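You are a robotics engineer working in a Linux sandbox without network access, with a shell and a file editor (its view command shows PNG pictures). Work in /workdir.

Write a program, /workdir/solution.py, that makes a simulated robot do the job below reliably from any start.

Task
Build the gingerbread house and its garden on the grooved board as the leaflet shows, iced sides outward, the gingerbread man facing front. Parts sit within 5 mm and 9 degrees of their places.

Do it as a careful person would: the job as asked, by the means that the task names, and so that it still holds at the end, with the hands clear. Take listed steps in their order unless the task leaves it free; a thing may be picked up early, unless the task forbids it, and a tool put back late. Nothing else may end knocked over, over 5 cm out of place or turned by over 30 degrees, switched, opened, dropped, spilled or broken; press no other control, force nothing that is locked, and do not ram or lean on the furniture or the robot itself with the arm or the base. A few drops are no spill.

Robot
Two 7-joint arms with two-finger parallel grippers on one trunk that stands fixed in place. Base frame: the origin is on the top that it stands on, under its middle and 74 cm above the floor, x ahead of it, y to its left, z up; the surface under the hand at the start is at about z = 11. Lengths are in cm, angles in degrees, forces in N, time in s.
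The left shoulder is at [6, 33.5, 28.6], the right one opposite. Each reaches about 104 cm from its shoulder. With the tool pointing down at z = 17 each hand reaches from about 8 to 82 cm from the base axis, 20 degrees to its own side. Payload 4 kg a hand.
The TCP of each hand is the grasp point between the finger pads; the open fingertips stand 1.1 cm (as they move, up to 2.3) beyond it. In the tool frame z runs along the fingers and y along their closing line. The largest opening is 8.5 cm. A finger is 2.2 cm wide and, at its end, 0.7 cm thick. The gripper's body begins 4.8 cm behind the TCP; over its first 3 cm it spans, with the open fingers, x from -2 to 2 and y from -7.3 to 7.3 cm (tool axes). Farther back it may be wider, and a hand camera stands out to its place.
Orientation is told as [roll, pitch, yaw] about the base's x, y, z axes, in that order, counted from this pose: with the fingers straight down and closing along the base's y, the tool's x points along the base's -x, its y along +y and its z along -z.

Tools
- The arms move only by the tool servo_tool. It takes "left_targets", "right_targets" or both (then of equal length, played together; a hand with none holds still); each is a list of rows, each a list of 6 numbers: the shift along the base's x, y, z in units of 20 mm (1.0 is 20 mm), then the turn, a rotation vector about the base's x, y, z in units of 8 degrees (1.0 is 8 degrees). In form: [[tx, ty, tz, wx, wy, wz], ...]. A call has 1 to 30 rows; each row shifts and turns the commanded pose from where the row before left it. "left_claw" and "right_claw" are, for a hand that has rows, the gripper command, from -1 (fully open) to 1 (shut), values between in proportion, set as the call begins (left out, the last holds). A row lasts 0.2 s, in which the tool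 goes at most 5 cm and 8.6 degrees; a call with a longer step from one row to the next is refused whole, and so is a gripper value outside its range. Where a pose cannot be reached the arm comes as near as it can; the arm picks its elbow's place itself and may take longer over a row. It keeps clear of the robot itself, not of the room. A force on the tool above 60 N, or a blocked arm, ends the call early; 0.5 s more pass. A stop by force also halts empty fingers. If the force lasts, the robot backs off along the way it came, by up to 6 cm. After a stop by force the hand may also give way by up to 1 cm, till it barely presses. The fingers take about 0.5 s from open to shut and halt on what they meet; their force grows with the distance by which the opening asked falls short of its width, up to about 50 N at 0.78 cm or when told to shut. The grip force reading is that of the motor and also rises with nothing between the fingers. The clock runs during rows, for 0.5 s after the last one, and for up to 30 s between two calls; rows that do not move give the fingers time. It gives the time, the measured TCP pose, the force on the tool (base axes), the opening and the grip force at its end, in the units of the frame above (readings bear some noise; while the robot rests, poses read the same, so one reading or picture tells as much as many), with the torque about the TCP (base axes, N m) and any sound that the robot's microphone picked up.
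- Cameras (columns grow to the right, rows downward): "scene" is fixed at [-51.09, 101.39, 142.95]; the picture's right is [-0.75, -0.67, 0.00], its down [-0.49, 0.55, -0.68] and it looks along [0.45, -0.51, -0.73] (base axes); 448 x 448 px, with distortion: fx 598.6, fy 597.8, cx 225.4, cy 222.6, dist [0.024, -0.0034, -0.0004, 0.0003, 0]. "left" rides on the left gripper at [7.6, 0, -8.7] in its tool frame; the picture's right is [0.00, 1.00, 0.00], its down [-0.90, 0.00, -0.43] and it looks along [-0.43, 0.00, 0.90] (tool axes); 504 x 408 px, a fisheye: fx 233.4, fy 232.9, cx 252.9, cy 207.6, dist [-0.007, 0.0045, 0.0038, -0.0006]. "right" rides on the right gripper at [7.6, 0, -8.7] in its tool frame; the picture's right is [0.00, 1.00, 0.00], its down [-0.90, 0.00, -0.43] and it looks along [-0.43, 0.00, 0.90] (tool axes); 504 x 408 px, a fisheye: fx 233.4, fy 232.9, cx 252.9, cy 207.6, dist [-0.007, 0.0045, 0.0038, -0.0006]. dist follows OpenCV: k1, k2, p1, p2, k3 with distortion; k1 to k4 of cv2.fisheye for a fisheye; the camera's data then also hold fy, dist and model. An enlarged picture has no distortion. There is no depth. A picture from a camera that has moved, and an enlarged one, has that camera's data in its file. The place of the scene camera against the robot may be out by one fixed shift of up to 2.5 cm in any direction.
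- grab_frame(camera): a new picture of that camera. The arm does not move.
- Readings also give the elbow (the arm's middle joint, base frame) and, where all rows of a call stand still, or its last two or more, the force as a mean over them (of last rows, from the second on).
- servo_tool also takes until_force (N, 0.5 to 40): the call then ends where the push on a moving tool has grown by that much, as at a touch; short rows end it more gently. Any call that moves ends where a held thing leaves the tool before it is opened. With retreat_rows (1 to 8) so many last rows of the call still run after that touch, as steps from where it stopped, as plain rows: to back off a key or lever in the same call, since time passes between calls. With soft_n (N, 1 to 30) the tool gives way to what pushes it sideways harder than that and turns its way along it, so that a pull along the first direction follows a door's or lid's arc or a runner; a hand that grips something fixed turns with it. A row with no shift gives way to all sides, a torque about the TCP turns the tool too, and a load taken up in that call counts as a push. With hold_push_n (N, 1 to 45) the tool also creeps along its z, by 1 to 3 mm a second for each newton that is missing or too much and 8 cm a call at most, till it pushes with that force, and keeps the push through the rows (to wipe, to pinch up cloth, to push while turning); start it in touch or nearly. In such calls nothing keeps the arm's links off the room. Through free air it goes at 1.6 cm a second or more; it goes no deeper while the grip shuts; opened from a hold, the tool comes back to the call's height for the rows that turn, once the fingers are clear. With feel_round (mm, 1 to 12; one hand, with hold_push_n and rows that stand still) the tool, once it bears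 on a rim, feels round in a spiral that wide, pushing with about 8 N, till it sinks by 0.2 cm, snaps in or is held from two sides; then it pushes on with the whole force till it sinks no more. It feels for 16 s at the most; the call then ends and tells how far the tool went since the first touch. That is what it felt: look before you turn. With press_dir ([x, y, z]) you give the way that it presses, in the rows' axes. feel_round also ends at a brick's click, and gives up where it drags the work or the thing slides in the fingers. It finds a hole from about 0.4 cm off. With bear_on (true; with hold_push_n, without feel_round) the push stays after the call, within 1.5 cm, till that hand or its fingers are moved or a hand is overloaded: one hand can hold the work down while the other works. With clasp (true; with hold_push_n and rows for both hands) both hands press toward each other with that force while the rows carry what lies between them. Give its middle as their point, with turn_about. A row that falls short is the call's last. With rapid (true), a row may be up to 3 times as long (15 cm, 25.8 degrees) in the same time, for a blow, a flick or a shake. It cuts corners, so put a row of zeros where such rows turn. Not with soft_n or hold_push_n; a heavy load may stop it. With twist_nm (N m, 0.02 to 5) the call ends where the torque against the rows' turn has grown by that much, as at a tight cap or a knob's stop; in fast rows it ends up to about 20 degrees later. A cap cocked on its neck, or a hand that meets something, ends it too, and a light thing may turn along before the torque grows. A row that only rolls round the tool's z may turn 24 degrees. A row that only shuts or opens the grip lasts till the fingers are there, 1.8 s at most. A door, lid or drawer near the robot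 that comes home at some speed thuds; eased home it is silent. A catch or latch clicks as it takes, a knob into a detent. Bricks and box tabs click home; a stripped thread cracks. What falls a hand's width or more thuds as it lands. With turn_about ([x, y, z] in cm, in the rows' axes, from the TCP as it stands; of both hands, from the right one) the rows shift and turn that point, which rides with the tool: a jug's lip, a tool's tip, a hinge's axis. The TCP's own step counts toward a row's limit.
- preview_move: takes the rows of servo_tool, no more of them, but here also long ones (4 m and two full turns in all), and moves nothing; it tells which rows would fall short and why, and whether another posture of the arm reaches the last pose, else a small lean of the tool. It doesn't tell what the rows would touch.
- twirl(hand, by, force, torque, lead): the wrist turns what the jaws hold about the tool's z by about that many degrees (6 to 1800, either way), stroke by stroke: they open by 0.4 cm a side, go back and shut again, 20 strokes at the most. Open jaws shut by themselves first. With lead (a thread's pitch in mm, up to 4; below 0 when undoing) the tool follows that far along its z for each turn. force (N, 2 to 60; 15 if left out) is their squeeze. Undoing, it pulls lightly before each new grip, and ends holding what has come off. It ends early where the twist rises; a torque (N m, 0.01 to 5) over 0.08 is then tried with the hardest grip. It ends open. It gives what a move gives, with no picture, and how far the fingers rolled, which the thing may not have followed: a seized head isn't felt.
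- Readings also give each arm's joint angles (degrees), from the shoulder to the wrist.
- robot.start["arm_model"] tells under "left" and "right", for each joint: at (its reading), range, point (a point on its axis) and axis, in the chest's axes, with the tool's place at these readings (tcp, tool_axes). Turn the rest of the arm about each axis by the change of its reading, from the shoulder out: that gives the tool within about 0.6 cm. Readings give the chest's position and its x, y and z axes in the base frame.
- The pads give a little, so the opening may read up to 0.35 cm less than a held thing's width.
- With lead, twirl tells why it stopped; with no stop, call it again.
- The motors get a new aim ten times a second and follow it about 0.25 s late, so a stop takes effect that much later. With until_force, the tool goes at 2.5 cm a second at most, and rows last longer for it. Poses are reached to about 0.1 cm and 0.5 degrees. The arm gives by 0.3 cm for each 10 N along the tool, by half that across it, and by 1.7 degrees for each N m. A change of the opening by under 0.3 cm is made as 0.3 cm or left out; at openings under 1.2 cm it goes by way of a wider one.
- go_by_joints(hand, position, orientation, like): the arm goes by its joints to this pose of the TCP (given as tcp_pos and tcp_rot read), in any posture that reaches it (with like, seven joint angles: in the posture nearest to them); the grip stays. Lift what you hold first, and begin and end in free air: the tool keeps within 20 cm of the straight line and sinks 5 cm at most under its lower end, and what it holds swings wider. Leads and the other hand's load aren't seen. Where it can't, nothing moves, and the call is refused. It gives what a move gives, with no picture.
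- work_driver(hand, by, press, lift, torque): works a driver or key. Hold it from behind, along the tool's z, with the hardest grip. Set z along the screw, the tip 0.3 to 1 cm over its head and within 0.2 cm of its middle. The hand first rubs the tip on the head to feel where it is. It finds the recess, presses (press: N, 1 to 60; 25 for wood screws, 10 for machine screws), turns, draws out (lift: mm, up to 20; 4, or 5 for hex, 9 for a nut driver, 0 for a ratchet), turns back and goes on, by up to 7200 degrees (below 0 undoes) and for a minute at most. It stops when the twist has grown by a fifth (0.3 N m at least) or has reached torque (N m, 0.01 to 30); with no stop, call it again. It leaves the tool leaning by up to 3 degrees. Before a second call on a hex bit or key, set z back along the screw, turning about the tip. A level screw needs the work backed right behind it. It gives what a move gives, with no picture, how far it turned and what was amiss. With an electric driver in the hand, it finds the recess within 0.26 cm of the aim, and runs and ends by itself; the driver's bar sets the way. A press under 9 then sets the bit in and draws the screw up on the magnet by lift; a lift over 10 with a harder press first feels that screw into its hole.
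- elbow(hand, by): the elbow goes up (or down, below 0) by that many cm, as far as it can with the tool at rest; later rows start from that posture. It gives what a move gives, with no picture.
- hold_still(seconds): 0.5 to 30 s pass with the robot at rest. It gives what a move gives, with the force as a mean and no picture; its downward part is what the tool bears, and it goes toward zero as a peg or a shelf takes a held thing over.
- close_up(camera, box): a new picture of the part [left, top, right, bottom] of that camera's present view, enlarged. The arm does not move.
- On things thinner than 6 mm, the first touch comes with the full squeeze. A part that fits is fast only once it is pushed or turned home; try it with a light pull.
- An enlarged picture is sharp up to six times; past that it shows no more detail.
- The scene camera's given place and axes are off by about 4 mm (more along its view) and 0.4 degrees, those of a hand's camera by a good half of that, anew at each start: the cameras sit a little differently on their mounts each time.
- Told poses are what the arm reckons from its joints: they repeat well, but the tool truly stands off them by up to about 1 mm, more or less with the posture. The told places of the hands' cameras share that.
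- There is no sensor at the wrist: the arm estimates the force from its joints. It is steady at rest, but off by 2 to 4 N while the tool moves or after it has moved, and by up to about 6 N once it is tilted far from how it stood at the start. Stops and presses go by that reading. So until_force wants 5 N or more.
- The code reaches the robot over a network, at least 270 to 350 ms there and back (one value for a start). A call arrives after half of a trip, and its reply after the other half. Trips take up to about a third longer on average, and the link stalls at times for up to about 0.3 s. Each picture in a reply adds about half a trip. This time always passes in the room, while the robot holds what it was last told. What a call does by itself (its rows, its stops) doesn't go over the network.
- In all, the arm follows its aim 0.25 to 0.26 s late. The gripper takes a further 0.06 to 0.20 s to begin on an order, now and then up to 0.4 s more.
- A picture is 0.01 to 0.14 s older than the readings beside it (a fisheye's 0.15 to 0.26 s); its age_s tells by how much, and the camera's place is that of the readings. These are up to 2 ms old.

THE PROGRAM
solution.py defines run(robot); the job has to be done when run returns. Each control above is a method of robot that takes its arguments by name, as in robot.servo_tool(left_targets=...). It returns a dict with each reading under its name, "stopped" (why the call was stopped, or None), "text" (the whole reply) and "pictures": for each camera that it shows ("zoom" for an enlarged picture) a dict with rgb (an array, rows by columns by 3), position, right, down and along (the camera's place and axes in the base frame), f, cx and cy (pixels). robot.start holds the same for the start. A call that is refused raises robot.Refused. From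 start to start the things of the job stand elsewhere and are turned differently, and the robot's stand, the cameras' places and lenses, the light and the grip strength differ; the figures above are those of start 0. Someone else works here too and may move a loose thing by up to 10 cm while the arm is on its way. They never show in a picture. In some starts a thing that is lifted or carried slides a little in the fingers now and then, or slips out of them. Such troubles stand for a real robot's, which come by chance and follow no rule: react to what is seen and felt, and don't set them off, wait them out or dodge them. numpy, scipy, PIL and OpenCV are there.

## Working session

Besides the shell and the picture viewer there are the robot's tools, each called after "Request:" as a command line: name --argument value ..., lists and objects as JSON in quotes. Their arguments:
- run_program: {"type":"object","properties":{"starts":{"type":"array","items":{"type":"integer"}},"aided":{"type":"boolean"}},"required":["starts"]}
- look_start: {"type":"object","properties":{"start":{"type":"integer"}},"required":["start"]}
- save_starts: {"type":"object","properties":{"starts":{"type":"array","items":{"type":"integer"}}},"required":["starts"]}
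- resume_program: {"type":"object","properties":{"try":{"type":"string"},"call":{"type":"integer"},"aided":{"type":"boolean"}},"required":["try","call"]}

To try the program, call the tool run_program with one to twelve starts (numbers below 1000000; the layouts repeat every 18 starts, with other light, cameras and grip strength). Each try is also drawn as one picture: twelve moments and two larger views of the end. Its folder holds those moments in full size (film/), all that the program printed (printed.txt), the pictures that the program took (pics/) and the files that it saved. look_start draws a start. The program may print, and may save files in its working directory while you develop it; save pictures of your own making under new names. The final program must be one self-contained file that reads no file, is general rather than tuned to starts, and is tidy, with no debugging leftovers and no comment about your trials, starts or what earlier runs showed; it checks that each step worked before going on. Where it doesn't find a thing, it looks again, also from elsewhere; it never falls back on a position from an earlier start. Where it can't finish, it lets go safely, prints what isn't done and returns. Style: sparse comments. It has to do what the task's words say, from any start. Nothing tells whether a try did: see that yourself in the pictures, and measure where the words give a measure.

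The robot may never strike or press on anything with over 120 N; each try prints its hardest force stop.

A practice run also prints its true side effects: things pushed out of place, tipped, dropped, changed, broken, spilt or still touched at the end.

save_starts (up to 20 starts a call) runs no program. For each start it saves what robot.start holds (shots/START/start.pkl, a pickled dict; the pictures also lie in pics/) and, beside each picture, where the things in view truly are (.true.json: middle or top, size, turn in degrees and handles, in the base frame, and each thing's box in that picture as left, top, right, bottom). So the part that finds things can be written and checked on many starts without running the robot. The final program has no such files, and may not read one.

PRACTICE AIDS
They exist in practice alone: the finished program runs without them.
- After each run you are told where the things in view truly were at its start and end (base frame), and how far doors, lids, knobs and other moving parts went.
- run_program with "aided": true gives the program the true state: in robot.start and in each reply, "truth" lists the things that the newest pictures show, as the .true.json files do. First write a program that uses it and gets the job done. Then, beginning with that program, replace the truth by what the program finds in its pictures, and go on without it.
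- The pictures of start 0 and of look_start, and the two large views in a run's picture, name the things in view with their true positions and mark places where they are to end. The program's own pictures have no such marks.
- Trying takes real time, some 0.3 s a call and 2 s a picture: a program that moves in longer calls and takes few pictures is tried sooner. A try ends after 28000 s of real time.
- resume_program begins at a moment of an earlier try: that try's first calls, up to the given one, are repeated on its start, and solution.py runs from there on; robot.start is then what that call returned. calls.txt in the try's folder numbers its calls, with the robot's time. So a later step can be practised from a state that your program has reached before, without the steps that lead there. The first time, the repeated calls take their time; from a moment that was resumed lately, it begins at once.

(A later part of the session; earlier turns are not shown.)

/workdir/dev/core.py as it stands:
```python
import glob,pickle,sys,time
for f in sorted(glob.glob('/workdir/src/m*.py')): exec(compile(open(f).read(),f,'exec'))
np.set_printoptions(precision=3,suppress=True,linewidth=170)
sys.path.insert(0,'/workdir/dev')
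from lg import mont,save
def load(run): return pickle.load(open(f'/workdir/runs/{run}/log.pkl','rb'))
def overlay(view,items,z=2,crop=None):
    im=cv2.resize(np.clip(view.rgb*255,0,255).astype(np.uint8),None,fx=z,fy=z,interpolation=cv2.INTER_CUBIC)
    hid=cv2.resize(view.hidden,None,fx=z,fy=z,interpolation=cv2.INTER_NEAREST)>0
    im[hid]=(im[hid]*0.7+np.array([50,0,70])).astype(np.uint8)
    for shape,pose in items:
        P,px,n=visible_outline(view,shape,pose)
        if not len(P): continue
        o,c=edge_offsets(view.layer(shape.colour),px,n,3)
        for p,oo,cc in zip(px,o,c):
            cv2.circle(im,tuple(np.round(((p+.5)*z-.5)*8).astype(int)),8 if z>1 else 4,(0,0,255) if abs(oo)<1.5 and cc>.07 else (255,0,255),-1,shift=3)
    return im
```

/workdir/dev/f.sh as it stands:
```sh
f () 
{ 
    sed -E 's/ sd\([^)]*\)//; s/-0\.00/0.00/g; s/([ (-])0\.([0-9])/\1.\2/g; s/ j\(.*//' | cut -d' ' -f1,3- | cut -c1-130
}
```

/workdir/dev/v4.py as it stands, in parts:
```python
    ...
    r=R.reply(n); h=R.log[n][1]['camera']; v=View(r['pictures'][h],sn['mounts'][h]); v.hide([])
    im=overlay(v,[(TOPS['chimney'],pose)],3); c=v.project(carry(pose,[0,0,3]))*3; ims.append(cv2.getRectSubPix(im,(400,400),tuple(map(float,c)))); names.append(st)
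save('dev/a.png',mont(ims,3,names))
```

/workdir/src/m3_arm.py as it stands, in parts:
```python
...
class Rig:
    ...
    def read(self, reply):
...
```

```bash
cd /workdir; source dev/f.sh; for r in 1 17 7 14; do echo "--- $r"; grep -E " (plan|trouble|off|look_for) |MISS|HEARD" runs/019_start$r/notes.txt | f | cut -c1-110 | head -70; done
```

```text
--- 1
11 plan == plain gable right g(-.1 .0 11.7) z(.14 .00 -.99) at (44 -7) to (.0 10.1)
36 plan == wall right g(-.0 .0 7.4) z(.00 .00 -1.00) at (38 -10) to (5.1 4.5)
61 plan == wall left g(-1.3 .0 8.0) z(.26 .00 -.97) at (38 51) to (-5.2 4.5)
87 plan == doorway gable left g(.0 -.0 11.7) z(.00 .00 -1.00) at (43 48) to (.0 -1.1)
106 felt (.0, .0) 2.5 MISS
118 plan == door left g(.4 -.0 5.6) z(.00 .00 -1.00) at (38 42) to (-2.2 -3.4)
143 plan == roof left g(-.0 -.4 3.4) z(.00 .21 -.98) at (15 65) to (-3.5 4.5)
161 plan == roof right g(.5 -.8 3.4) z(-.23 .39 -.89) at (15 -22) to (3.5 4.5)
180 plan == chimney right g(-.0 -.3 5.0) z(.00 .26 -.97) at (13 -2) to (.0 7.5)
200 plan == lower tree right g(-.0 .0 7.6) z(.00 .00 -1.00) at (34 -2) to (10.6 -4.8)
224 plan == lower tree left g(-.3 .0 7.6) z(.26 .00 -.97) at (33 44) to (-10.6 -4.8)
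240 felt (.0, .0) 4.0 MISS
253 plan == upper tree right g(-.0 .0 9.1) z(.00 .00 -1.00) at (34 -11) to (10.6 -4.8)
278 plan == upper tree left g(-.1 .0 9.1) z(.14 .00 -.99) at (33 53) to (-10.6 -4.8)
303 plan == man right g(-.0 -.0 7.8) z(.00 .00 -1.00) at (38 -0) to (4.2 -6.0)
331 plan == fence right g(-.3 .0 4.5) z(.26 .00 -.97) at (29 -11) to (8.5 -10.8)
359 plan == fence left g(-2.1 .0 4.1) z(.71 .00 -.71) at (28 52) to (-8.5 -10.8)
388 plan == post right g(.0 .0 6.6) z(.00 .00 -1.00) at (54 -4) to (2.7 -10.8)
413 plan == post left g(.3 .2 6.5) z(-.22 -.13 -.97) at (38 60) to (-2.7 -10.8)
--- 17
11 plan == plain gable right g(.0 -.0 11.7) z(.00 .00 -1.00) at (39 -21) to (.0 10.1)
27 felt (.0, .0) 2.7 MISS
39 plan == wall right g(-.1 .0 7.4) z(.14 .00 -.99) at (34 -25) to (5.2 4.5)
64 plan == wall left g(-1.3 .0 8.0) z(.26 .00 -.97) at (33 37) to (-5.2 4.5)
90 plan == doorway gable left g(.0 -.0 11.7) z(.00 .00 -1.00) at (38 33) to (.0 -1.1)
117 plan == door left g(.5 -.0 5.6) z(-.14 .00 -.99) at (33 27) to (-2.2 -3.4)
142 plan == roof right g(-.0 -.0 3.3) z(.00 .00 -1.00) at (43 -40) to (3.5 4.5)
162 plan == roof left g(.0 .0 3.3) z(.00 .00 -1.00) at (43 54) to (-3.5 4.5)
181 plan == chimney left g(.0 .0 5.0) z(.00 .00 -1.00) at (4 -17) to (.0 7.5)
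200 plan == lower tree right g(-.1 .0 7.6) z(.14 .00 -.99) at (29 -17) to (10.6 -4.8)
225 plan == lower tree left g(.3 -.0 8.1) z(-.26 .00 -.97) at (28 29) to (-10.6 -4.8)
250 plan == upper tree right g(-.1 .0 9.1) z(.14 .00 -.99) at (29 -26) to (10.6 -4.8)
268 felt (.0, .0) 2.4 MISS
280 plan == upper tree left g(-.1 .0 9.1) z(.14 .00 -.99) at (28 38) to (-10.6 -4.8)
305 plan == man right g(-.0 -.0 7.8) z(.00 .00 -1.00) at (34 -15) to (4.2 -6.0)
333 plan == fence left g(-.5 .0 4.4) z(.50 .00 -.87) at (23 37) to (-8.5 -10.8)
364 plan == fence right g(.9 .0 4.3) z(.50 .00 -.87) at (24 -25) to (8.5 -10.8)
394 plan == post left g(.0 -.0 6.6) z(.00 .00 -1.00) at (51 36) to (-2.7 -10.8)
419 plan == post right g(.2 .3 6.5) z(-.13 -.22 -.97) at (16 -11) to (2.7 -10.8)
--- 7
11 plan == plain gable right g(.0 -.0 11.7) z(.00 .00 -1.00) at (28 -31) to (.0 10.1)
36 plan == wall left g(-.1 .0 7.4) z(.14 .00 -.99) at (23 -35) to (-5.2 4.5)
63 plan == wall right g(-3.1 .0 7.4) z(.14 .00 -.99) at (24 27) to (5.2 4.5)
92 plan == doorway gable left g(.3 -.0 11.7) z(-.26 .00 -.97) at (28 23) to (.0 -1.1)
113 felt (.0, .0) 2.8 MISS
116 felt (.0, .0) 2.9 MISS
128 plan == door right g(.4 -.0 5.6) z(.00 .00 -1.00) at (23 17) to (-2.2 -3.4)
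146 felt (.0, .0) 4.2 MISS
149 felt (.0, .0) 3.2 MISS
161 plan == roof right g(-.0 -.0 3.3) z(.00 .00 -1.00) at (42 -48) to (-3.5 4.5)
182 plan == roof left g(-.2 -.3 3.4) z(.10 .18 -.98) at (33 43) to (3.5 4.5)
206 trouble there is no way to reach it
208 trouble there is no way to reach it
210 trouble there is no way to reach it
212 trouble there is no way to reach it
214 trouble there is no way to reach it
216 trouble there is no way to reach it
218 trouble there is no way to reach it
220 trouble there is no way to reach it
222 trouble there is no way to reach it
224 trouble there is no way to reach it
226 trouble there is no way to reach it
228 trouble there is no way to reach it
228 plan == lower tree left g(.3 -.0 8.1) z(-.26 .00 -.97) at (18 19) to (-10.6 -4.8)
253 plan == lower tree left g(.0 -.0 7.6) z(.00 .00 -1.00) at (19 -27) to (10.6 -4.8)
279 plan == upper tree right g(.1 .0 9.1) z(-.14 .00 -.99) at (19 28) to (10.6 -4.8)
307 plan == upper tree left g(-.1 .0 9.1) z(.14 .00 -.99) at (19 -36) to (-10.6 -4.8)
336 plan == man left g(.0 .0 7.8) z(.00 .00 -1.00) at (24 -25) to (4.2 -6.0)
353 felt (.0, .0) 3.6 MISS
356 felt (.0, .0) 4.2 MISS
359 felt (.0, .16) 3.5 MISS
371 plan == fence right g(.3 -.0 4.1) z(-.26 .00 -.97) at (13 27) to (8.5 -10.8)
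405 plan == fence right g(.0 .5 3.6) z(.00 -.60 -.80) at (13 -35) to (25.5 6.5)
420 plan == fence right g(-3.0 .0 4.3) z(.37 .00 -.93) at (28 -31) to (-8.5 -10.8)
450 plan == post right g(.3 .2 6.5) z(-.22 -.13 -.97) at (34 -25) to (2.7 -10.8)
477 plan == post right g(.0 .4 6.5) z(.00 -.26 -.97) at (3 7) to (40.2 23.8)
490 plan == post right g(.0 .0 6.6) z(.00 .00 -1.00) at (46 -46) to (-2.7 -10.8)
505 felt (.0, .0) 3.8 MISS
508 felt (.0, .0) 5.2 MISS
511 felt (.0, .16) 6.7 MISS
514 felt (.0, -.16) 5.2 MISS
517 felt (.18, .0) 5.4 MISS
520 felt (-.18, .0) 2.6 MISS
523 felt (.18, .16) 3.5 MISS
527 felt (-.18, -.16) 6.5 MISS
531 felt (.18, -.16) 5.0 MISS
535 felt (-.18, .16) 4.6 MISS
539 felt (.0, .3) 6.1 MISS
542 felt (.0, -.3) 3.0 MISS
544 trouble it does not go in
568 plan == chimney right g(-1.1 .0 5.2) z(.56 .00 -.83) at (5 -42) to (40.2 23.8)
572 trouble it has been moved
572 plan == chimney right g(-.6 .0 4.9) z(.50 .00 -.87) at (-4 -41) to (.0 7.5)
594 off chimney
--- 14
11 plan == plain gable right g(.0 -.0 11.7) z(.00 .00 -1.00) at (28 -31) to (-.0 10.1)
36 plan == wall left g(-.1 .0 7.4) z(.14 .00 -.99) at (23 -35) to (-5.2 4.5)
63 plan == wall right g(-1.9 .0 8.0) z(.14 .00 -.99) at (23 27) to (5.1 4.5)
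82 felt (.0, .0) 2.9 MISS
94 plan == doorway gable left g(.3 -.0 11.7) z(-.26 .00 -.97) at (28 23) to (.0 -1.1)
116 felt (.0, .0) 2.7 MISS
121 felt (.0, .0) 2.6 MISS
137 off doorway gable
137 plan == doorway gable right g(-.0 .0 11.7) z(.00 .00 -1.00) at (20 -6) to (.0 -1.1)
171 off doorway gable
171 plan == doorway gable left g(.0 -.0 11.7) z(.00 .00 -1.00) at (20 -4) to (.0 -1.1)
192 felt (.0, .0) 2.4 MISS
208 off doorway gable
208 plan == doorway gable right g(-.0 .0 11.7) z(.00 .00 -1.00) at (20 -6) to (.0 -1.1)
230 felt (.0, .0) 2.9 MISS
246 off doorway gable
246 plan == doorway gable left g(.0 -.0 11.7) z(.00 .00 -1.00) at (20 -4) to (.0 -1.1)
280 off doorway gable
280 plan == doorway gable right g(-.0 .0 11.7) z(.00 .00 -1.00) at (20 -6) to (.0 -1.1)
314 off doorway gable
314 plan == doorway gable left g(.0 -.0 11.7) z(.00 .00 -1.00) at (20 -4) to (.0 -1.1)
337 felt (.0, .0) 4.0 MISS
353 off doorway gable
353 plan == doorway gable right g(-.0 .0 11.7) z(.00 .00 -1.00) at (20 -6) to (.0 -1.1)
387 off doorway gable
387 plan == doorway gable left g(.0 -.0 11.7) z(.00 .00 -1.00) at (20 -4) to (.0 -1.1)
410 felt (.0, .0) 3.3 MISS
425 off doorway gable
425 plan == doorway gable right g(-.0 .0 11.7) z(.00 .00 -1.00) at (20 -6) to (.0 -1.1)
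459 off doorway gable
459 plan == doorway gable left g(.0 -.0 11.7) z(.00 .00 -1.00) at (20 -4) to (.0 -1.1)
481 felt (.0, .0) 2.6 MISS
502 off doorway gable
502 plan == doorway gable right g(-.0 .0 11.7) z(.00 .00 -1.00) at (20 -6) to (.0 -1.1)
536 off doorway gable
536 plan == door right g(.4 -.0 5.6) z(.00 .00 -1.00) at (23 17) to (-2.2 -3.4)
562 plan == lower tree left g(.3 -.0 7.6) z(-.26 .00 -.97) at (18 19) to (-10.6 -4.8)
588 plan == lower tree right g(-.6 .0 7.4) z(.60 .00 -.80) at (18 -27) to (10.6 -4.8)
614 plan == upper tree right g(.1 .0 9.1) z(-.14 .00 -.99) at (18 28) to (10.6 -4.8)
644 plan == upper tree right g(.7 -.0 8.9) z(-.71 .00 -.71) at (19 -36) to (27.1 6.4)
659 plan == upper tree left g(-.1 .0 9.1) z(.14 .00 -.99) at (28 -31) to (-10.6 -4.8)
686 plan == man right g(.0 .4 7.8) z(.00 -.26 -.97) at (23 -25) to (4.2 -6.0)
713 plan == fence right g(2.9 -.0 4.4) z(-.26 .00 -.97) at (13 27) to (-8.5 -10.8)
747 plan == fence right g(.0 .5 3.6) z(.00 -.60 -.80) at (13 -35) to (26.9 6.4)
762 plan == fence left g(-.1 .0 4.1) z(.14 .00 -.99) at (28 -31) to (8.5 -10.8)
783 felt (.0, .0) 2.5 MISS
800 off fence
800 plan == fence right g(1.2 .0 4.4) z(.26 .00 -.97) at (11 -14) to (8.5 -10.8)
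829 plan == post right g(.3 -.2 6.5) z(-.22 .13 -.97) at (29 -42) to (2.7 -10.8)
853 plan == post left g(.2 -.3 6.5) z(-.13 .22 -.97) at (21 13) to (-2.7 -10.8)
881 plan == doorway gable left g(.0 -.0 11.7) z(.00 .00 -1.00) at (20 -4) to (.0 -1.1)
903 felt (.0, .0) 3.2 MISS
912 trouble it does not go in
928 felt (.0, .0) 2.8 MISS
937 trouble it does not go in
954 felt (.0, .0) 3.3 MISS
963 trouble it does not go in
991 off doorway gable
991 plan == doorway gable right g(-.0 .0 11.7) z(.00 .00 -1.00) at (20 -6) to (.0 -1.1)
1021 plan == roof right g(.2 -.7 3.4) z(-.09 .33 -.94) at (20 -54) to (3.5 4.5)
1040 plan == roof left g(.9 -.0 3.4) z(-.45 .00 -.89) at (21 45) to (-3.5 4.5)
1044 trouble it has been moved
1044 plan == roof left g(-.0 -.7 3.4) z(.00 .34 -.94) at (26 41) to (-3.5 4.5)
1063 plan == chimney right g(.0 -.0 5.1) z(.00 .00 -1.00) at (43 -39) to (.0 7.5)
1087 off chimney
```

View /workdir/runs/019_start14/film.png

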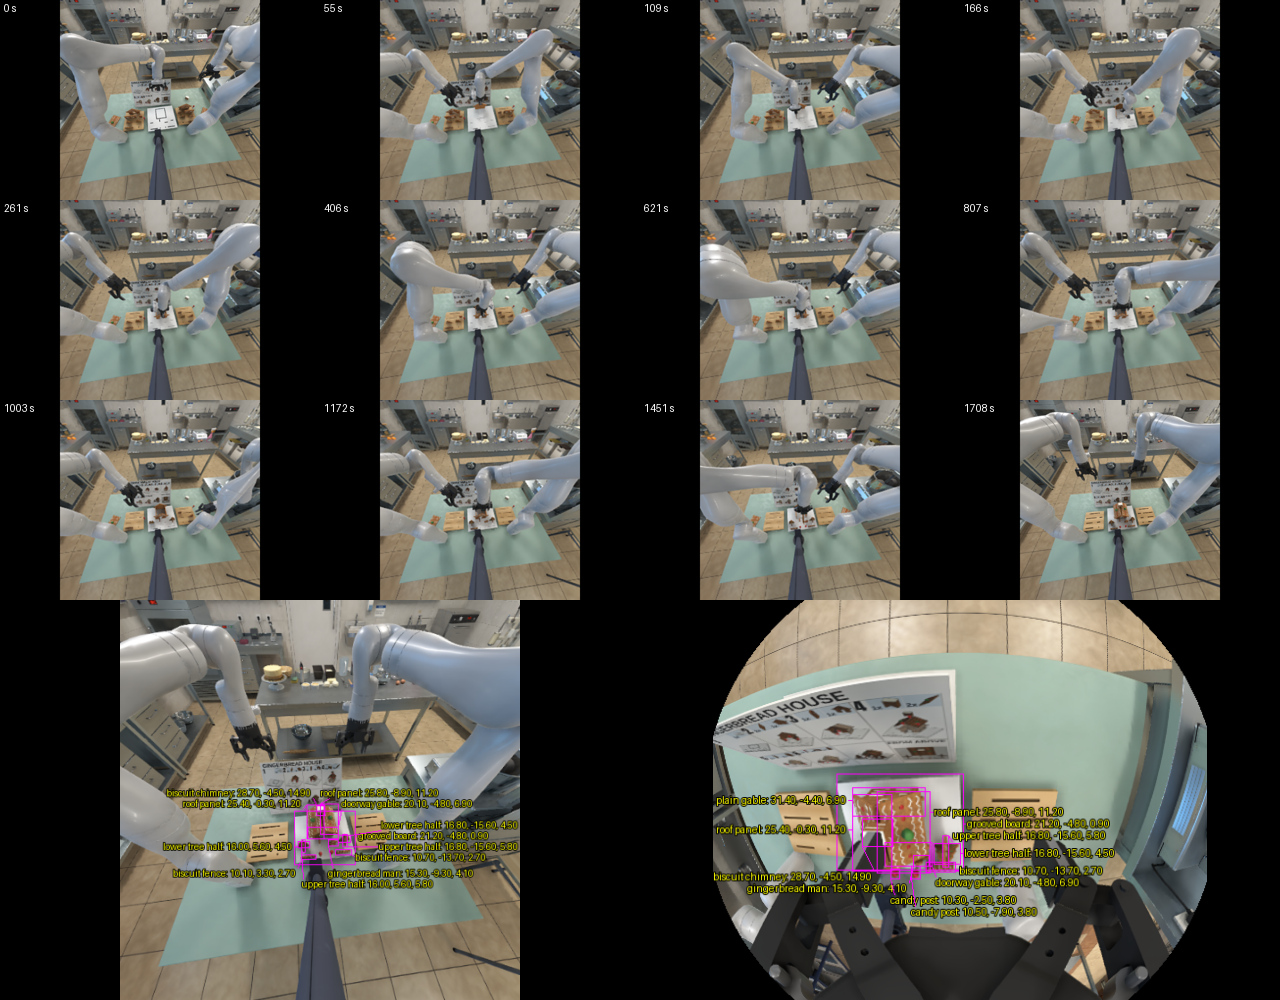

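```bash
cd /workdir; source dev/f.sh; awk '$1>=94 && $1<=172' runs/019_start14/notes.txt | grep -v steer | f; echo; awk '$1>=1078' runs/019_start14/notes.txt | grep -v steer| f; cat dev/replay.py
```

```text
94 released wall 137/143 (.16 -.01 -.14)(-.3 .1 -.1) T window wa(-.02 -.02 .13) y0 t0
94 plan == doorway gable left g(.3 -.0 11.7) z(-.26 .00 -.97) at (28 23) to (.0 -1.1)
97 again (-.13 -.06 .00)(.0 .0 -.1) T doorway g(-.01 .10 .02) y-0 t0
99 sighted 163/195
99 near (.23 -.03 -.01)(-.1 .0 -.0) T doorway g(-.24 .13 .04) y-0 t0
101 grip .68 3.7N F(.6 .3 .1) 
104 register left 440/440 (.09 -.06 -.15)(.0 .0 .0)
105 register right 463/463 (-.02 -.12 .01)(-.0 -.2 .1)
106 inspect 137/232 (-.18 -.09 -.10)(-.0 -.2 -.1) T doorway g(-.14 -.16 -.09) y0 t15 g0.68/3.5
108 register left 315/315 (-.06 -.09 -.07)(-.0 -.1 -.1)
109 register right 329/329 (-.01 -.11 .00)(-.1 -.2 .0)
110 hover 106/132 (-.31 .05 -.07)(.1 .4 -.0) T doorway g(.04 .02 .15) y-0 t1 g0.68/3.0 L112
112 register left 327/327 (-.05 -.07 -.08)(.0 -.2 -.1)
113 hover 96/129 (-.12 .00 -.05)(.1 .3 -.1) T doorway g(.18 .02 .10) y0 t0 g0.68/3.7 L106
115 felt (.0, .0) 2.0
116 felt (.0, .0) 2.7 MISS
119 felt (.0, .0) 1.1
120 felt (.0, .0) 1.1
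121 felt (.0, .0) 2.6 MISS
124 felt (.0, .16) .4
125 felt (.0, .16) .2
126 felt (.0, .16) 1.6
127 register left 281/281 (-.04 -.08 -.08)(.0 -.1 -.1)
128 probe 78/82 (1.26 -.01 .11)(-.0 -7.5 -.0) T doorway g(.11 .02 .19) y-0 t7 g0.68/3.2 RISE .06 dF 1.6
132 register left 364/364 (-.07 -.07 -.09)(-.0 -.1 -.0)
133 released doorway 132/145 (.55 -.26 .48)(-1.4 -3.8 .4) T doorway g(.49 .15 .16) y-1 t7
137 register left 419/419 (.12 -.11 -.06)(.1 .1 .0)
137 register right 397/397 (-.01 -.13 .03)(-.0 -.2 .0)
137 released doorway 170/195 (1.38 .05 .41)(.2 -7.0 -.2) T doorway g(.01 .01 .26) y0 t7
137 off doorway gable
137 plan == doorway gable right g(-.0 .0 11.7) z(.00 .00 -1.00) at (20 -6) to (.0 -1.1)
139 sighted 89/89
139 again (.13 -.29 -.03)(-1.2 -.0 -.9) T doorway g(-.12 .18 .28) y1 t7
141 sighted 111/122
141 near (-.29 .22 -.09)(.8 1.0 1.3) T doorway g(.04 .04 .40) y-0 t7
143 grip .68 3.2N F(-.9 -.5 1.3) 
147 register right 444/444 (-.06 .09 -.05)(.0 -.0 .0)
148 register left 486/486 (.21 -.05 -.01)(-.0 .1 -.0)
149 inspect 159/239 (.16 .02 .21)(.1 -1.4 .0) T doorway g(-.04 -.02 .00) y-0 t1 g0.68/3.9
151 register right 294/294 (.00 .01 .04)(.1 .0 .0)
152 register left 390/390 (.17 -.03 -.02)(.0 .1 -.0)
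153 hover 122/180 (.23 -.01 .09)(-.0 -.4 -.1) T doorway g(-.11 .03 .08) y0 t0 g0.68/3.2 L131
155 register right 294/294 (.01 .03 .05)(.1 -.0 .0)
156 hover 121/153 (.13 -.03 -.04)(.0 -.3 .0) T doorway g(-.24 .06 .10) y0 t1 g0.68/4.0 L122
158 felt (.0, .0) 1.0
159 felt (.0, .0) -.3
160 felt (.0, .0) 1.2
161 register right 286/286 (.00 .03 .04)(.1 -.0 .0)
162 probe 108/127 (-1.23 .01 .05)(.0 7.4 .0) T doorway g(-.05 -.06 .21) y-0 t7 g0.68/3.4 RISE .00 dF 1.2
166 register right 314/314 (-.01 .02 .04)(.0 .0 -.0)
167 released doorway 202/231 (-1.18 .03 .35)(.3 7.5 .4) T doorway g(-.11 -.02 .33) y-0 t7
171 register left 422/422 (.20 -.03 .01)(.0 .0 -.0)
171 register right 422/422 (-.04 .01 .09)(.1 -.1 .0)
171 released doorway 167/192 (-1.20 .00 .40)(.0 7.2 .3) T doorway g(-.06 -.01 .28) y-0 t7
171 off doorway gable
171 plan == doorway gable left g(.0 -.0 11.7) z(.00 .00 -1.00) at (20 -4) to (.0 -1.1)

1078 hover 0/4 (.00 .00 .00)(.0 .0 -.0) g2.75/4.8 L2
1082 register right 118/118 (.02 .01 .02)(.0 -.0 .0)
1083 released chimney 4/14 (.02 .33 .01)(1.4 -.1 -.9)
1087 register left 107/107 (.16 -.06 .07)(.0 .1 -.1)
1087 register right 149/149 (-.01 -.02 .10)(.1 -.0 .0)
1087 released doorway 17/17 (-.05 .25 -.05)(1.6 .4 -.3) T doorway g(-.07 .00 .07) y0 t0
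1087 released door 0/0 (.00 .00 .00)(.0 .0 .0) T biscuit d(-.06 .00 .05) y-0 t0
1087 released wall 0/0 (.00 .00 .00)(.0 .0 .0) T window wa(-.02 .15 -.01) y-0 t0
1087 released lower t 24/26 (.02 .06 -.08)(.7 -.2 -.3) T lower tre(-.02 .00 .08) y0 t0
1087 released upper t 38/57 (.02 .03 -.15)(-.8 .3 1.0) T upper tre(.09 .00 .02) y-1 t0
1087 released fence 86/92 (.02 .03 -.04)(1.1 -.1 .0) T biscuit f(-.02 .02 .04) y-0 t0
1087 released plain g 13/13 (.07 .06 -.12)(.4 -.6 -.0) T plain gab(-.06 .12 .14) y-0 t0
1087 released man 38/38 (-.04 .09 .09)(.2 .7 -1.9) T gingerbre(.05 -.10 -.09) y2 t0
1087 released wall 0/0 (.00 .00 .00)(.0 .0 .0) T window wa(-.03 .12 -.01) y-0 t0
1087 released lower t 14/15 (-.04 .09 -.05)(.3 .4 -.3) T lower tre(.02 -.03 .05) y0 t0
1087 released upper t 65/86 (.05 .02 -.29)(.2 -.5 .3) T upper tre(-.02 .02 .17) y-0 t0
1087 released fence 69/73 (-.02 -.08 -.18)(-.6 1.5 -1.5) T biscuit f(-.05 .07 .18) y1 t0
1087 released post 35/79 (.07 .08 .05)(.4 -.2 .0) T candy pos(.01 .11 .00) y133 t0
1087 released post 43/85 (-.06 .11 .00)(.5 .5 .0) T candy pos(-.01 .11 .05) y96 t0
1087 released roof 172/175 (-.09 -.01 -.21)(-.3 -.5 .3)
1087 released roof 176/185 (.11 .06 -.12)(.2 .4 -.1) T roof pane(-.14 -.05 .26) y-180 t40
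1087 released chimney 1/22 (.00 .03 .00)(-.1 -.0 .1)
1087 off chimney
import core
from core import *
import json,os
exec(compile(open('/workdir/dev/wrap.py').read(),'wrap','exec'),core.__dict__)
def rundir(run): return glob.glob(f'/workdir/runs/{run}' if '_' in run and run[0].isdigit() and 'start' in run else f'/workdir/runs/{run}*')[0]
class Stop(Exception): pass
class Replay:
    replay=True
    class Refused(Exception): pass
    def __init__(s,run,until=10**9):
        s.dir=rundir(run); d=pickle.load(open(s.dir+'/log.pkl','rb')); s.log,s.snaps,s.start=d['log'],d['snaps'],d['start']; s.i=0; s.until=until
        files=sorted(f for f in os.listdir(s.dir+'/pics') if f.endswith('png') and not f.startswith('000')); files.sort(key=lambda f:int(f.split('_')[0]))
        s.files={}; k=0
        for i,(n,_,r) in enumerate(s.log):
            if n in('grab_frame','close_up') and 'refused' not in r: s.files[i]=files[k]; k+=1
        for c,p in s.start['pictures'].items(): p['rgb']=cv2.imread(f'{s.dir}/pics/000_{c}.png')[...,::-1]
    def reply(s,i):
        r=dict(s.log[i][2])
        if i in s.files: r['pictures']={c:dict(p,rgb=cv2.imread(f'{s.dir}/pics/{s.files[i]}')[...,::-1]) for c,p in r['pictures'].items()}
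        return r
    def __getattr__(s,name):
        def call(**k):
            if s.i>=min(len(s.log),s.until): raise core._Done()
            if s.log[s.i][0]!=name: print('diverged at',s.i,name,s.log[s.i][0]); raise core._Done()
            s.i+=1; r=s.reply(s.i-1)
            if 'refused' in r: raise s.Refused(r['refused'])
            return r
        return call
def play(run,hook=None,until=10**9):
    core._log.clear(); core._notes.clear(); core._tried.clear(); core.HOOK=hook; core.INJECT=[49.18, 51.7, 53.72, 53.67] if run.startswith('014') else []; core.run(Replay(run,until)); return list(core._notes)
if __name__=='__main__':
    # replay.py run tags calls_from calls_to
    run,tags=sys.argv[1],sys.argv[2].split(','); lo,hi=int(sys.argv[3]),int(sys.argv[4]); ims=[]; names=[]
    def hook(tag,*a):
        if tag in tags and len(core._log)>=lo:
            if tag=='register': items=[(a[1],BOARD,a[2].pose)]
            else: items=[(v,a[0].part.shape,a[2].pose) for v in a[1]]
            for v,sh,pose in items:
                im=overlay(v,[(sh,pose)],2); px=v.project(carry(pose,sh.corners))*2; c=(px.min(0)+px.max(0))/2; h=min(np.ptp(px,axis=0).max()/2+25,400)
                im=cv2.getRectSubPix(im,(int(2*h),int(2*h)),tuple(map(float,c))); ims.append(cv2.resize(im,(480,480),interpolation=cv2.INTER_AREA)); names.append(f'{len(core._log)} {tag}')
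    n=play(run,hook,hi)
    if len(sys.argv)>5: print('\n'.join(x for x in n if int(x.split()[0])>=lo))
    if ims: save('dev/a.png',mont(ims,4,names))
```

```bash
cd /workdir; sed -i "s/else: items=\[(v,a\[0\].part.shape,a\[2\].pose) for v in a\[1\]\]/else: items=[(v,getattr(a[0],'part',a[0]).shape,a[2].pose) for v in a[1]]/" dev/replay.py; rm -rf dev/old019; cp -r src dev/old019; python3 dev/replay.py 019_start14 hover 110 157; source dev/f.sh; for r in 1 17 7 14; do echo "-- $r"; grep -E " (plan|hover) " runs/019_start$r/notes.txt | sed -E 's/^([0-9]+) [0-9]+s plan == (.....)[a-z ]* (left|right) .*/\n\2 \3/; s/^[0-9]+ [0-9]+s hover ([0-9]+\/[0-9]+).* T [^(]*(\([^)]*\)).*/\1\2/; s/^[0-9]+ [0-9]+s hover ([0-9]+\/[0-9]+).*/\1/; s/-0\.00/0/g; s/0\.([0-9])/.\1/g' | tr '\n' ' ' | fold -w 200; echo; done
```

```text
placed 3
-- 1
 plain right 171/196(-.09 -.06 .11) 36 67s plan == wall right g(-.0 .0 7.4) z(.00 .00 -1.00) at (38 -10) to (5.1 4.5) j(39 54 -34 56 24 70 22) 144/166(-.07 -.06 -.14) 61 106s plan == wall left g(-1.3 
.0 8.0) z(.26 .00 -.97) at (38 51) to (-5.2 4.5) j(-40 5 9 107 -22 96 -36) 78/103(-.12 -.03 -.06)  doorw left 121/146(-.16 -.06 .07) 108/144(-.06 .01 .11) 118 190s plan == door left g(.4 -.0 5.6) z(0 
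.00 -1.00) at (38 42) to (-2.2 -3.4) j(-9 12 -36 125 9 46 58) 40/46(-.10 -.02 -.04) 143 227s plan == roof left g(-.0 -.4 3.4) z(.00 .21 -.98) at (15 65) to (-3.5 4.5) j(-7 18 -33 137 20 30 139) 207/21
8(.00 0 .24) 161 259s plan == roof right g(.5 -.8 3.4) z(-.23 .39 -.89) at (15 -22) to (3.5 4.5) j(21 2 -21 111 -35 49 -110) 180/239  chimn right 15/18  lower right 87/107(-.12 -.04 .02)  lower left 8
7/97(-.04 .01 .07)  upper right 126/141(-.18 .01 -.02)  upper left 129/148(-.14 .04 -.10) 303 484s plan == man right g(-.0 -.0 7.8) z(.00 .00 -1.00) at (38 -0) to (4.2 -6.0) j(39 1 -2 112 -36 49 -109)
 55/76(-.04 -.05 -.03)  fence right 49/51(-.17 -.03 -.05)  fence left 60/67(-.04 .04 -.01) 388 632s plan == post right g(.0 .0 6.6) z(0 0 -1.00) at (54 -4) to (2.7 -1.8) j(60 0 19 112 -36 49 -110) 13/
27(-.06 -.07 -.04) 413 671s plan == post left g(.3 .2 6.5) z(-.22 -.13 -.97) at (38 60) to (-2.7 -1.8) j(-23 5 28 108 -23 97 -34) 24/42(-.06 .04 .05) 
-- 17
 plain right 193/223(.12 -.09 .05) 39 75s plan == wall right g(-.1 .0 7.4) z(.14 .00 -.99) at (34 -25) to (5.2 4.5) j(20 43 -45 82 31 68 15) 143/169(.01 -.08 -.11) 64 114s plan == wall left g(-1.3 .0 
8.0) z(.26 .00 -.97) at (33 37) to (-5.2 4.5) j(-7 -8 11 119 -30 84 -60) 80/112(.01 -.10 -.15)  doorw left 145/201(-.09 -.02 .01) 151/167(.04 -.05 0) 117 195s plan == door left g(.5 -.0 5.6) z(-.14 .0
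0 -.99) at (33 27) to (-2.2 -3.4) j(55 19 9 112 -3 50 51) 45/62(-.01 -.01 -.02) 142 234s plan == roof right g(-.0 -.0 3.3) z(.00 .00 -1.00) at (43 -40) to (3.5 4.5) j(-26 -10 -28 120 -41 75 -74) 198/2
56 162 272s plan == roof left g(.0 .0 3.3) z(0 0 -1.00) at (43 54) to (-3.5 4.5) j(24 -11 38 120 -27 80 -66) 218/227(.01 -.04 .20)  chimn left 11/16  lower right 74/99(.09 -.08 .07)  lower left 82/107
(.07 .03 .10)  upper right 77/132(-.01 -.11 -.14)  upper left 144/154(-.02 .02 -.01) 305 511s plan == man right g(-.0 -.0 7.8) z(.00 .00 -1.00) at (34 -15) to (4.2 -6.0) j(30 -10 18 121 -35 67 -84) 46
/69(-.09 -.03 -.15)  fence left 43/53(-.03 -.01 .10)  fence right 29/34(.11 -.08 .11) 394 671s plan == post left g(.0 -.0 6.6) z(0 .00 -1.00) at (51 36) to (-2.7 -1.8) j(-3 -8 15 120 -30 83 -61) 21/39
(.06 -.03 .03) 419 708s plan == post right g(.2 .3 6.5) z(-.13 -.22 -.97) at (16 -11) to (2.7 -1.8) j(34 -10 22 121 -34 67 -85) 16/27(.06 -.05 -.01) 
-- 7
 plain right 173/199(.14 -.11 .23) 36 69s plan == wall left g(-.1 .0 7.4) z(.14 0 -.99) at (23 -35) to (-5.2 4.5) j(-6 -4 -20 116 -36 78 -67) 127/197(.09 -.08 -.08) 63 114s plan == wall right g(-3.1 .
0 7.4) z(.14 .00 -.99) at (24 27) to (5.2 4.5) j(-32 -5 -19 117 -27 92 -44) 123/171(.05 .01 -.16)  doorw left 100/143(.14 -.11 .06) 97/135(.18 -.13 .03) 128 228s plan == door right g(.4 -.0 5.6) z(0 .
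00 -1.00) at (23 17) to (-2.2 -3.4) j(-11 -0 11 104 -20 100 -41) 27/33(.08 -.10 -.01) 161 279s plan == roof right g(-.0 -.0 3.3) z(.00 .00 -1.00) at (42 -48) to (-3.5 4.5) j(48 22 -25 127 16 34 96) 64
/87 182 318s plan == roof left g(-.2 -.3 3.4) z(.10 .18 -.98) at (33 43) to (3.5 4.5) j(-10 7 7 77 -1 96 2) 100/100(.26 -.06 .19)  lower left 64/75(.01 -.07 0)  lower left 80/99(.11 -.04 .00)  upper r
ight 52/84(.06 .07 -.14)  upper left 99/128(.12 -.12 -.09) 336 611s plan == man left g(.0 .0 7.8) z(0 0 -1.00) at (24 -25) to (4.2 -6.0) j(26 21 -44 120 9 47 104) 33/52(.12 -.06 .24)  fence right 64/6
7(-.04 -.11 -.10)  fence right  fence right 40/45(.08 -.07 .06) 450 811s plan == post right g(.3 .2 6.5) z(-.22 -.13 -.97) at (34 -25) to (2.7 -1.8) j(47 3 -19 115 1 62 -66) 19/37(.08 -.02 .01) 477 85
8s plan == post right g(.0 .4 6.5) z(0 -.26 -.97) at (3 7) to (4.2 23.8) j(21 10 -0 82 0 88 -21) 490 891s plan == post right g(.0 .0 6.6) z(0 0 -1.00) at (46 -46) to (-2.7 -1.8) j(-12 40 3 90 2 65 14)
 21/53(.04 .21 .21) 20/47(-.05 .14 .31)  chimn right  chimn right 6/10 
-- 14
 plain right 143/179(-.04 0 -.01) 36 67s plan == wall left g(-.1 .0 7.4) z(.14 0 -.99) at (23 -35) to (-5.2 4.5) j(-6 -4 -19 116 -36 80 -65) 153/192(.11 .06 .03) 63 112s plan == wall right g(-1.9 .0 8
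.0) z(.14 .00 -.99) at (23 27) to (5.1 4.5) j(-44 -5 -31 117 -29 92 -44) 138/184(-.04 .05 -.11)  doorw left 106/132(.04 .02 .15) 96/129(.18 .02 .10)  doorw right 122/180(-.11 .03 .08) 121/153(-.24 .06
 .10)  doorw left 103/156(.08 .04 .04) 98/143(.09 -.03 .14)  doorw right 131/185(-.14 .02 .11) 116/148(-.18 .06 .08)  doorw left 95/153(-.01 .02 .08) 107/150(.11 .02 .15)  doorw right 127/169(-.14 .00
 .06) 113/146(-.20 -.03 .15)  doorw left 109/151(.09 .02 -.02) 105/146(.04 -.03 .09)  doorw right 109/164(-.10 .00 .04) 121/148(-.14 .02 .09)  doorw left 111/153(.10 .05 .08) 100/148(.08 .02 .08)  doo
rw right 130/177(-.16 0 .10) 117/149(-.20 .06 .12)  doorw left 107/151(.08 .06 .01) 99/143(.07 .00 .09)  doorw right 142/176(-.05 .03 .04) 136/165(-.19 .03 .12) 536 809s plan == door right g(.4 -.0 5.
6) z(0 .00 -1.00) at (23 17) to (-2.2 -3.4) j(84 3 19 115 -1 62 -65) 24/33(-.06 -.08 .13)  lower left 59/76(-.15 -.03 -.01)  lower right 58/66(.08 .04 .15)  upper right 56/82(.01 .15 -.10)  upper righ
t  upper left 96/113(0 .01 -.04) 686 1068s plan == man right g(.0 .4 7.8) z(0 -.26 -.97) at (23 -25) to (4.2 -6.0) j(-0 -5 7 118 -27 90 -50) 37/65(.14 .13 .01)  fence right 33/35(-.08 .04 -.07)  fence
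 right  fence left 63/68(.04 .00 -.14)  fence right 73/83(-.04 .04 -.17) 829 1324s plan == post right g(.3 -.2 6.5) z(-.22 .13 -.97) at (29 -42) to (2.7 -1.8) j(50 4 -17 113 2 62 -68) 18/26(.11 -.04 -
.02) 853 1360s plan == post left g(.2 -.3 6.5) z(-.13 .22 -.97) at (21 13) to (-2.7 -1.8) j(37 -6 21 118 -33 77 -69) 26/45(.07 .04 .01)  doorw left 73/113(.00 .06 .02) 65/102(.05 -.03 .05) 64/103(.05 
-.04 .04) 62/101(.11 -.01 .04) 62/92(.06 .03 .00) 53/83(.05 -.05 .14) 70/95(.11 .01 .09) 63/69(.16 .06 .13)  doorw right 80/120(-.03 .03 .00) 73/114(-.13 -.05 .07) 1021 1592s plan == roof right g(.2 -
.7 3.4) z(-.09 .33 -.94) at (20 -54) to (3.5 4.5) j(39 13 -27 124 7 43 22) 136/161 1040 1623s plan == roof left g(.9 -.0 3.4) z(-.45 .00 -.89) at (21 45) to (-3.5 4.5) j(46 -6 28 117 -32 77 -70) 1044 
1631s plan == roof left g(-.0 -.7 3.4) z(.00 .34 -.94) at (26 41) to (-3.5 4.5) j(-21 39 45 125 -33 60 23) 116/153(-.03 -.03 .27)  chimn right 0/4 
```

View /workdir/dev/a.png

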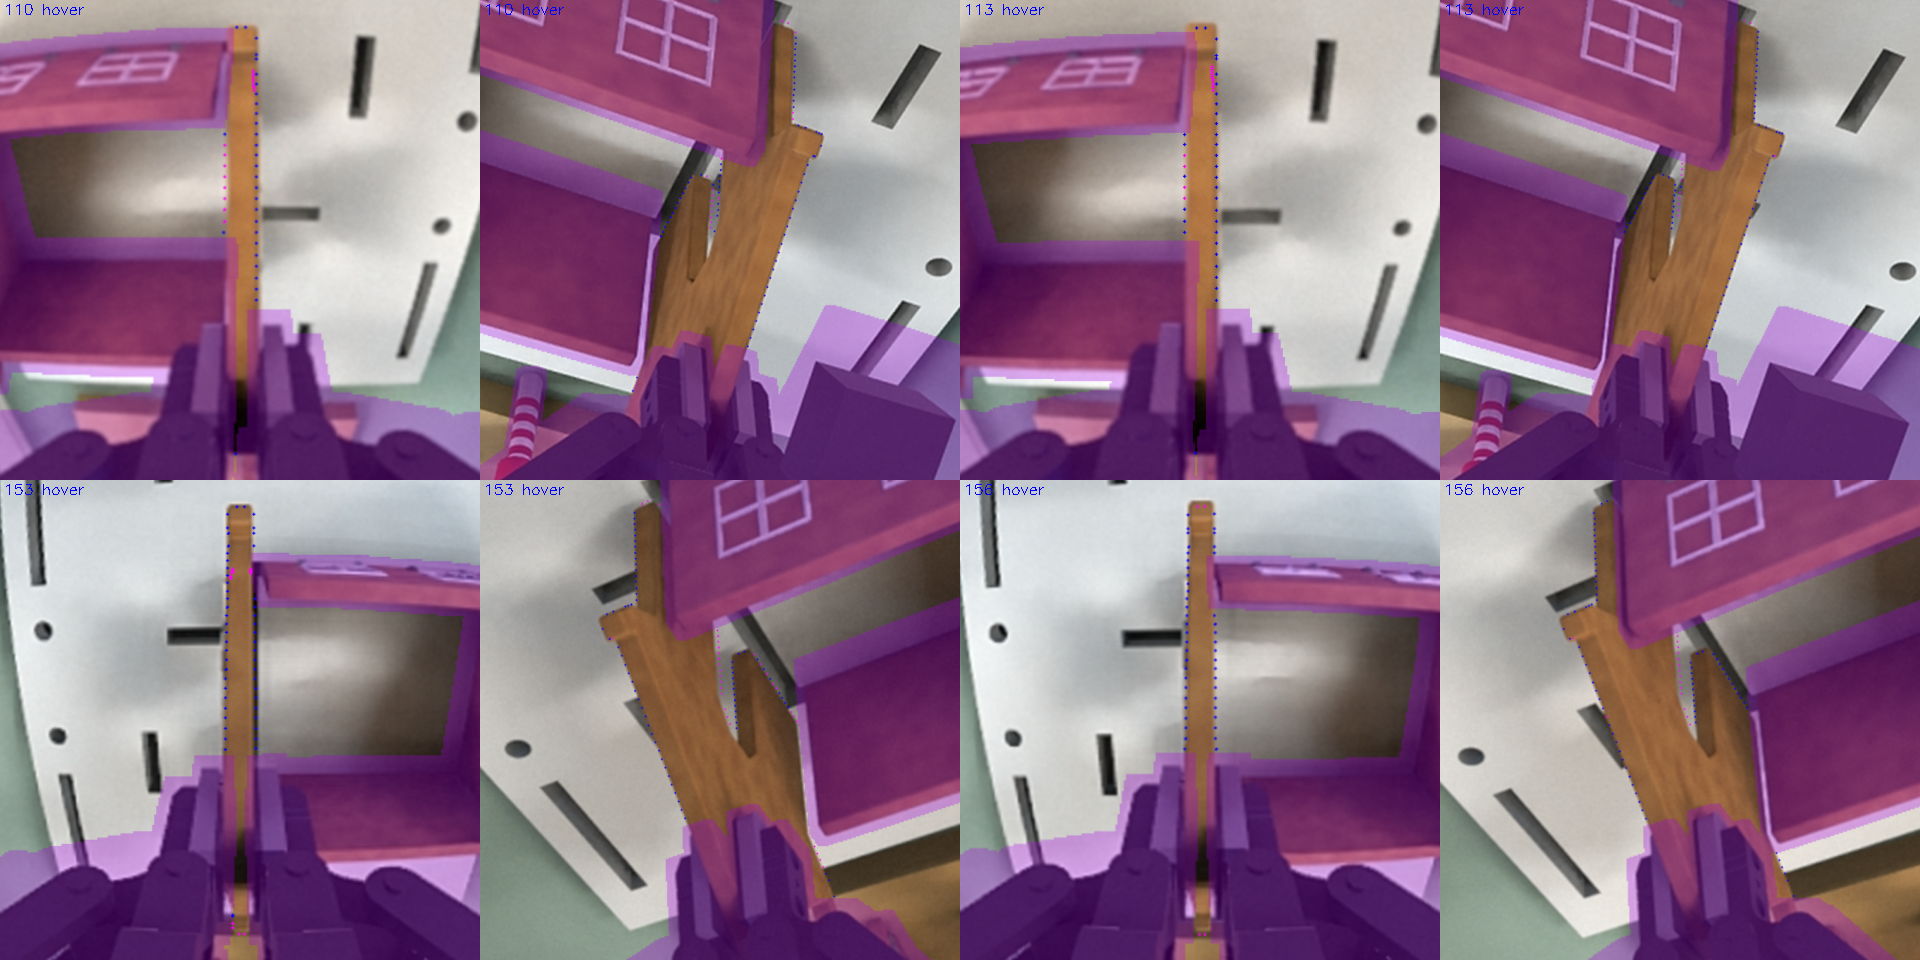

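```bash
cd /workdir; source dev/f.sh; awk '$1>=490 && $1<=510' runs/019_start7/notes.txt | f; awk '$1>=543' runs/019_start7/notes.txt | grep -vE "steer|register|released (door|wall|lower|upper|fence|plain|man)"| f;  awk '$1>=775 && $1<=800' runs/019_start14/notes.txt | grep -v register | f; python3 dev/replay.py 019_start7 inspect,hover,released 496 594 > /dev/null
```

```text
490 plan == post right g(.0 .0 6.6) z(.00 .00 -1.00) at (46 -46) to (-2.7 -10.8)
492 again (-.02 .00 .00)(.0 .0 90.0) T candy pos(.03 .10 .05) y-134 t0
494 near (-.07 -.23 .00)(.0 .0 -.0) T candy pos(-.20 .18 .05) y-134 t0
496 grip 1.69 4.5N F(-.3 -.6 .7) 
499 register right 161/161 (.03 -.14 .03)(.0 -.0 -.1)
500 inspect 19/29 (-.18 -.45 -.04)(-5.0 2.2 -.0) T candy pos(.01 .31 .10) y-134 t1 g1.69/4.4
502 register right 71/80 (.07 -.23 .05)(.1 -.0 -.0)
503 hover 21/53 (-.01 .01 -.03)(-.0 -.0 .0) T candy pos(.04 .21 .21) y-134 t6 g1.69/4.6 L20
504 steer (-.03 .05 .02)(-.0 -.0 -.1) F(.3 -.1 .7) 
505 steer (-.01 .03 .17)(.1 -.1 -.1) F(-1.5 -1.7 4.5) 
505 felt (.0, .0) 3.8 MISS
506 steer (-.03 .00 .02)(-.0 -.0 -.1) F(-.2 -.9 .2) 
507 steer (-.04 .02 .00)(-.0 -.0 -.1) F(-.8 -1.0 -1.4) 
508 steer (-.04 .01 .15)(.1 -.1 .0) F(-1.0 -2.0 3.8) 
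508 felt (.0, .0) 5.2 MISS
509 steer (-.05 .04 -.01)(-.0 -.0 -.1) F(-1.8 -.4 -.4) 
510 steer (.01 .03 -.02)(-.1 -.1 -.1) F(-2.0 -1.0 -.5) 
544 trouble it does not go in
548 inspect 20/30 (.29 .12 .06)(1.9 -2.9 .0) T candy pos(.02 .18 .30) y-132 t3 g1.66/4.6
551 hover 20/47 (.05 -.01 .06)(-.1 -.0 -.0) T candy pos(-.05 .14 .31) y-132 t1 g1.66/4.4 L24
553 felt (.0, .0) 1.1
554 felt (.0, .0) 2.2
555 felt (.0, .0) 1.7
557 probe 20/47 (.02 -.14 .02)(-1.4 -.1 -.0) T candy pos(-.03 .09 .26) y-132 t2 g1.66/4.6 RISE .02 dF 1.7
562 released post 48/75 (-.02 -.02 -.04)(-.2 -.2 -.1) T candy pos(.12 -.08 .09) y-131 t0
565 released roof 171/184 (-.05 -.05 -.15)(.0 -.0 -.1)
565 released roof 192/194 (.07 .11 -.16)(.5 .7 .1) T roof pane(.16 -.05 .27) y-0 t40
565 released post 37/76 (-.09 .08 -.03)(.5 .5 -.0) T candy pos(.08 -.03 .08) y110 t0
565 released post 43/84 (-.09 -.11 -.02)(-.7 .5 .1) T candy pos(.12 -.01 .07) y-131 t0
568 plan == chimney right g(-1.1 .0 5.2) z(.56 .00 -.83) at (5 -42) to (40.2 23.8)
570 sighted 46/51
570 again (.02 .01 .00)(-.0 .0 .0)
572 near (-3.33 8.30 .00)(.0 -.0 8.6)
572 trouble it has been moved
572 plan == chimney right g(-.6 .0 4.9) z(.50 .00 -.87) at (-4 -41) to (.0 7.5)
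574 again (.06 .07 .00)(.0 .0 -2.7)
576 near (-.16 .02 .00)(.0 .0 -.5)
578 grip 2.81 4.4N F(-.7 -.5 1.2) 
582 inspect 28/34 (.26 -.02 .03)(-.1 -.6 -.0) g2.81/4.6
586 hover 6/10 (.00 -.04 .00)(-.0 .0 .0) g2.81/4.0 L8
591 released chimney 7/18 (-.02 -.05 .00)(.5 -.2 -.2)
594 released roof 174/179 (-.11 -.05 -.16)(.1 -.4 -.2)
594 released roof 176/177 (.07 .11 -.14)(.4 .8 .2) T roof pane(.14 -.05 .26) y-1 t40
594 released post 41/80 (-.10 .09 -.02)(.7 .4 .0) T candy pos(.07 -.03 .07) y110 t0
594 released post 47/85 (-.07 -.11 -.01)(-.7 .5 .0) T candy pos(.11 -.01 .06) y-131 t0
594 released chimney 1/24 (.00 .03 .00)(-.1 -.0 -.1)
594 off chimney
778 hover 63/68 (-.19 -.06 .08)(.0 .0 -.0) T biscuit f(.04 .00 -.14) y-0 t0 g0.68/3.7 L63
779 steer (.07 .00 .00)(.0 .1 -.1) F(-.9 .8 .1) 
780 steer (.00 .04 .02)(.1 .1 .0) F(-1.5 .1 .6) 
780 felt (.0, .0) .5
781 steer (-.03 .02 .03)(.0 .1 -.1) F(-.2 .2 .5) 
781 felt (.0, .0) .4
782 steer (-.05 .00 .03)(-.0 -.0 .0) F(.9 2.9 2.0) 
782 felt (.0, .0) 1.9
783 steer (-.03 .00 .12)(-.0 -.0 .0) F(.6 3.1 2.6) 
783 felt (.0, .0) 2.5 MISS
784 steer (.13 -.04 .01)(-.0 -.1 -.1) F(-2.2 .9 .4) 
785 steer (-.01 -.01 .00)(.2 .1 -.1) F(.1 .5 1.1) 
786 steer (.07 -.01 .01)(.2 .1 -.1) F(1.5 .4 1.0) 
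786 felt (.0, .0) -.1
787 steer (.09 -.01 .04)(-.1 -.2 -.1) F(1.3 -2.2 .7) 
787 felt (.0, .0) -.4
788 steer (.04 -.01 .04)(.1 -.0 -.1) F(-.1 .4 .0) 
788 felt (.0, .0) -1.1
789 steer (.00 .00 .13)(.2 -.0 -.1) F(.6 3.6 2.4) 
789 felt (.0, .0) 1.3
791 probe 28/36 (-.27 -.01 -.28)(-.0 -.0 -.0) T biscuit f(-.05 .04 .31) y0 t9 g0.68/4.3 RISE -.28 dF 1.3
792 steer (.13 -.01 .20)(.1 -.1 -.1) F(1.2 2.0 3.3) 
796 released fence 90/92 (.13 -.09 .40)(-.4 -9.5 .6) T biscuit f(.00 .10 .13) y-1 t9
800 released fence 81/89 (.26 .06 .56)(.1 -9.9 .8) T biscuit f(-.11 -.02 -.02) y-1 t9
800 off fence
800 plan == fence right g(1.2 .0 4.4) z(.26 .00 -.97) at (11 -14) to (8.5 -10.8)
```

```bash
cd /workdir; ls runs/019_start7/film | head -20; ls runs/019_start7/pics | tail -4
```

```text
00_0s.png
01_43s.png
02_82s.png
03_111s.png
04_170s.png
05_240s.png
06_347s.png
07_481s.png
08_673s.png
09_792s.png
10_929s.png
11_1068s.png
647_zoom.json
647_zoom.png
648_zoom.json
648_zoom.png
```

View /workdir/dev/a.png

```text
read_image /workdir/dev/a.png failed: ret.returncode=1, ret.stderr=b'convert: the picture is 1920x10080 pixels; each side may be at most 4096\n'
```

```bash
cd /workdir; python3 - <<'E'
p='dev/replay.py'; s=open(p).read()
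s=s.replace("if tag in tags and len(core._log)>=lo:","if tag in tags and len(core._log)>=lo and (not os.environ.get('K') or getattr(a[0],'part',a[0]).kind in os.environ['K'].split(',')) and len(ims)<16:")
s=s.replace("(480,480)","(400,400)")
open(p,'w').write(s)
E
K=chimney python3 dev/replay.py 019_start7 inspect,hover,released 496 594 > /dev/null; cp dev/a.png dev/b.png;  K=post python3 dev/replay.py 019_start7 inspect,hover 496 552 > /dev/null
```

```text
(no output)
```

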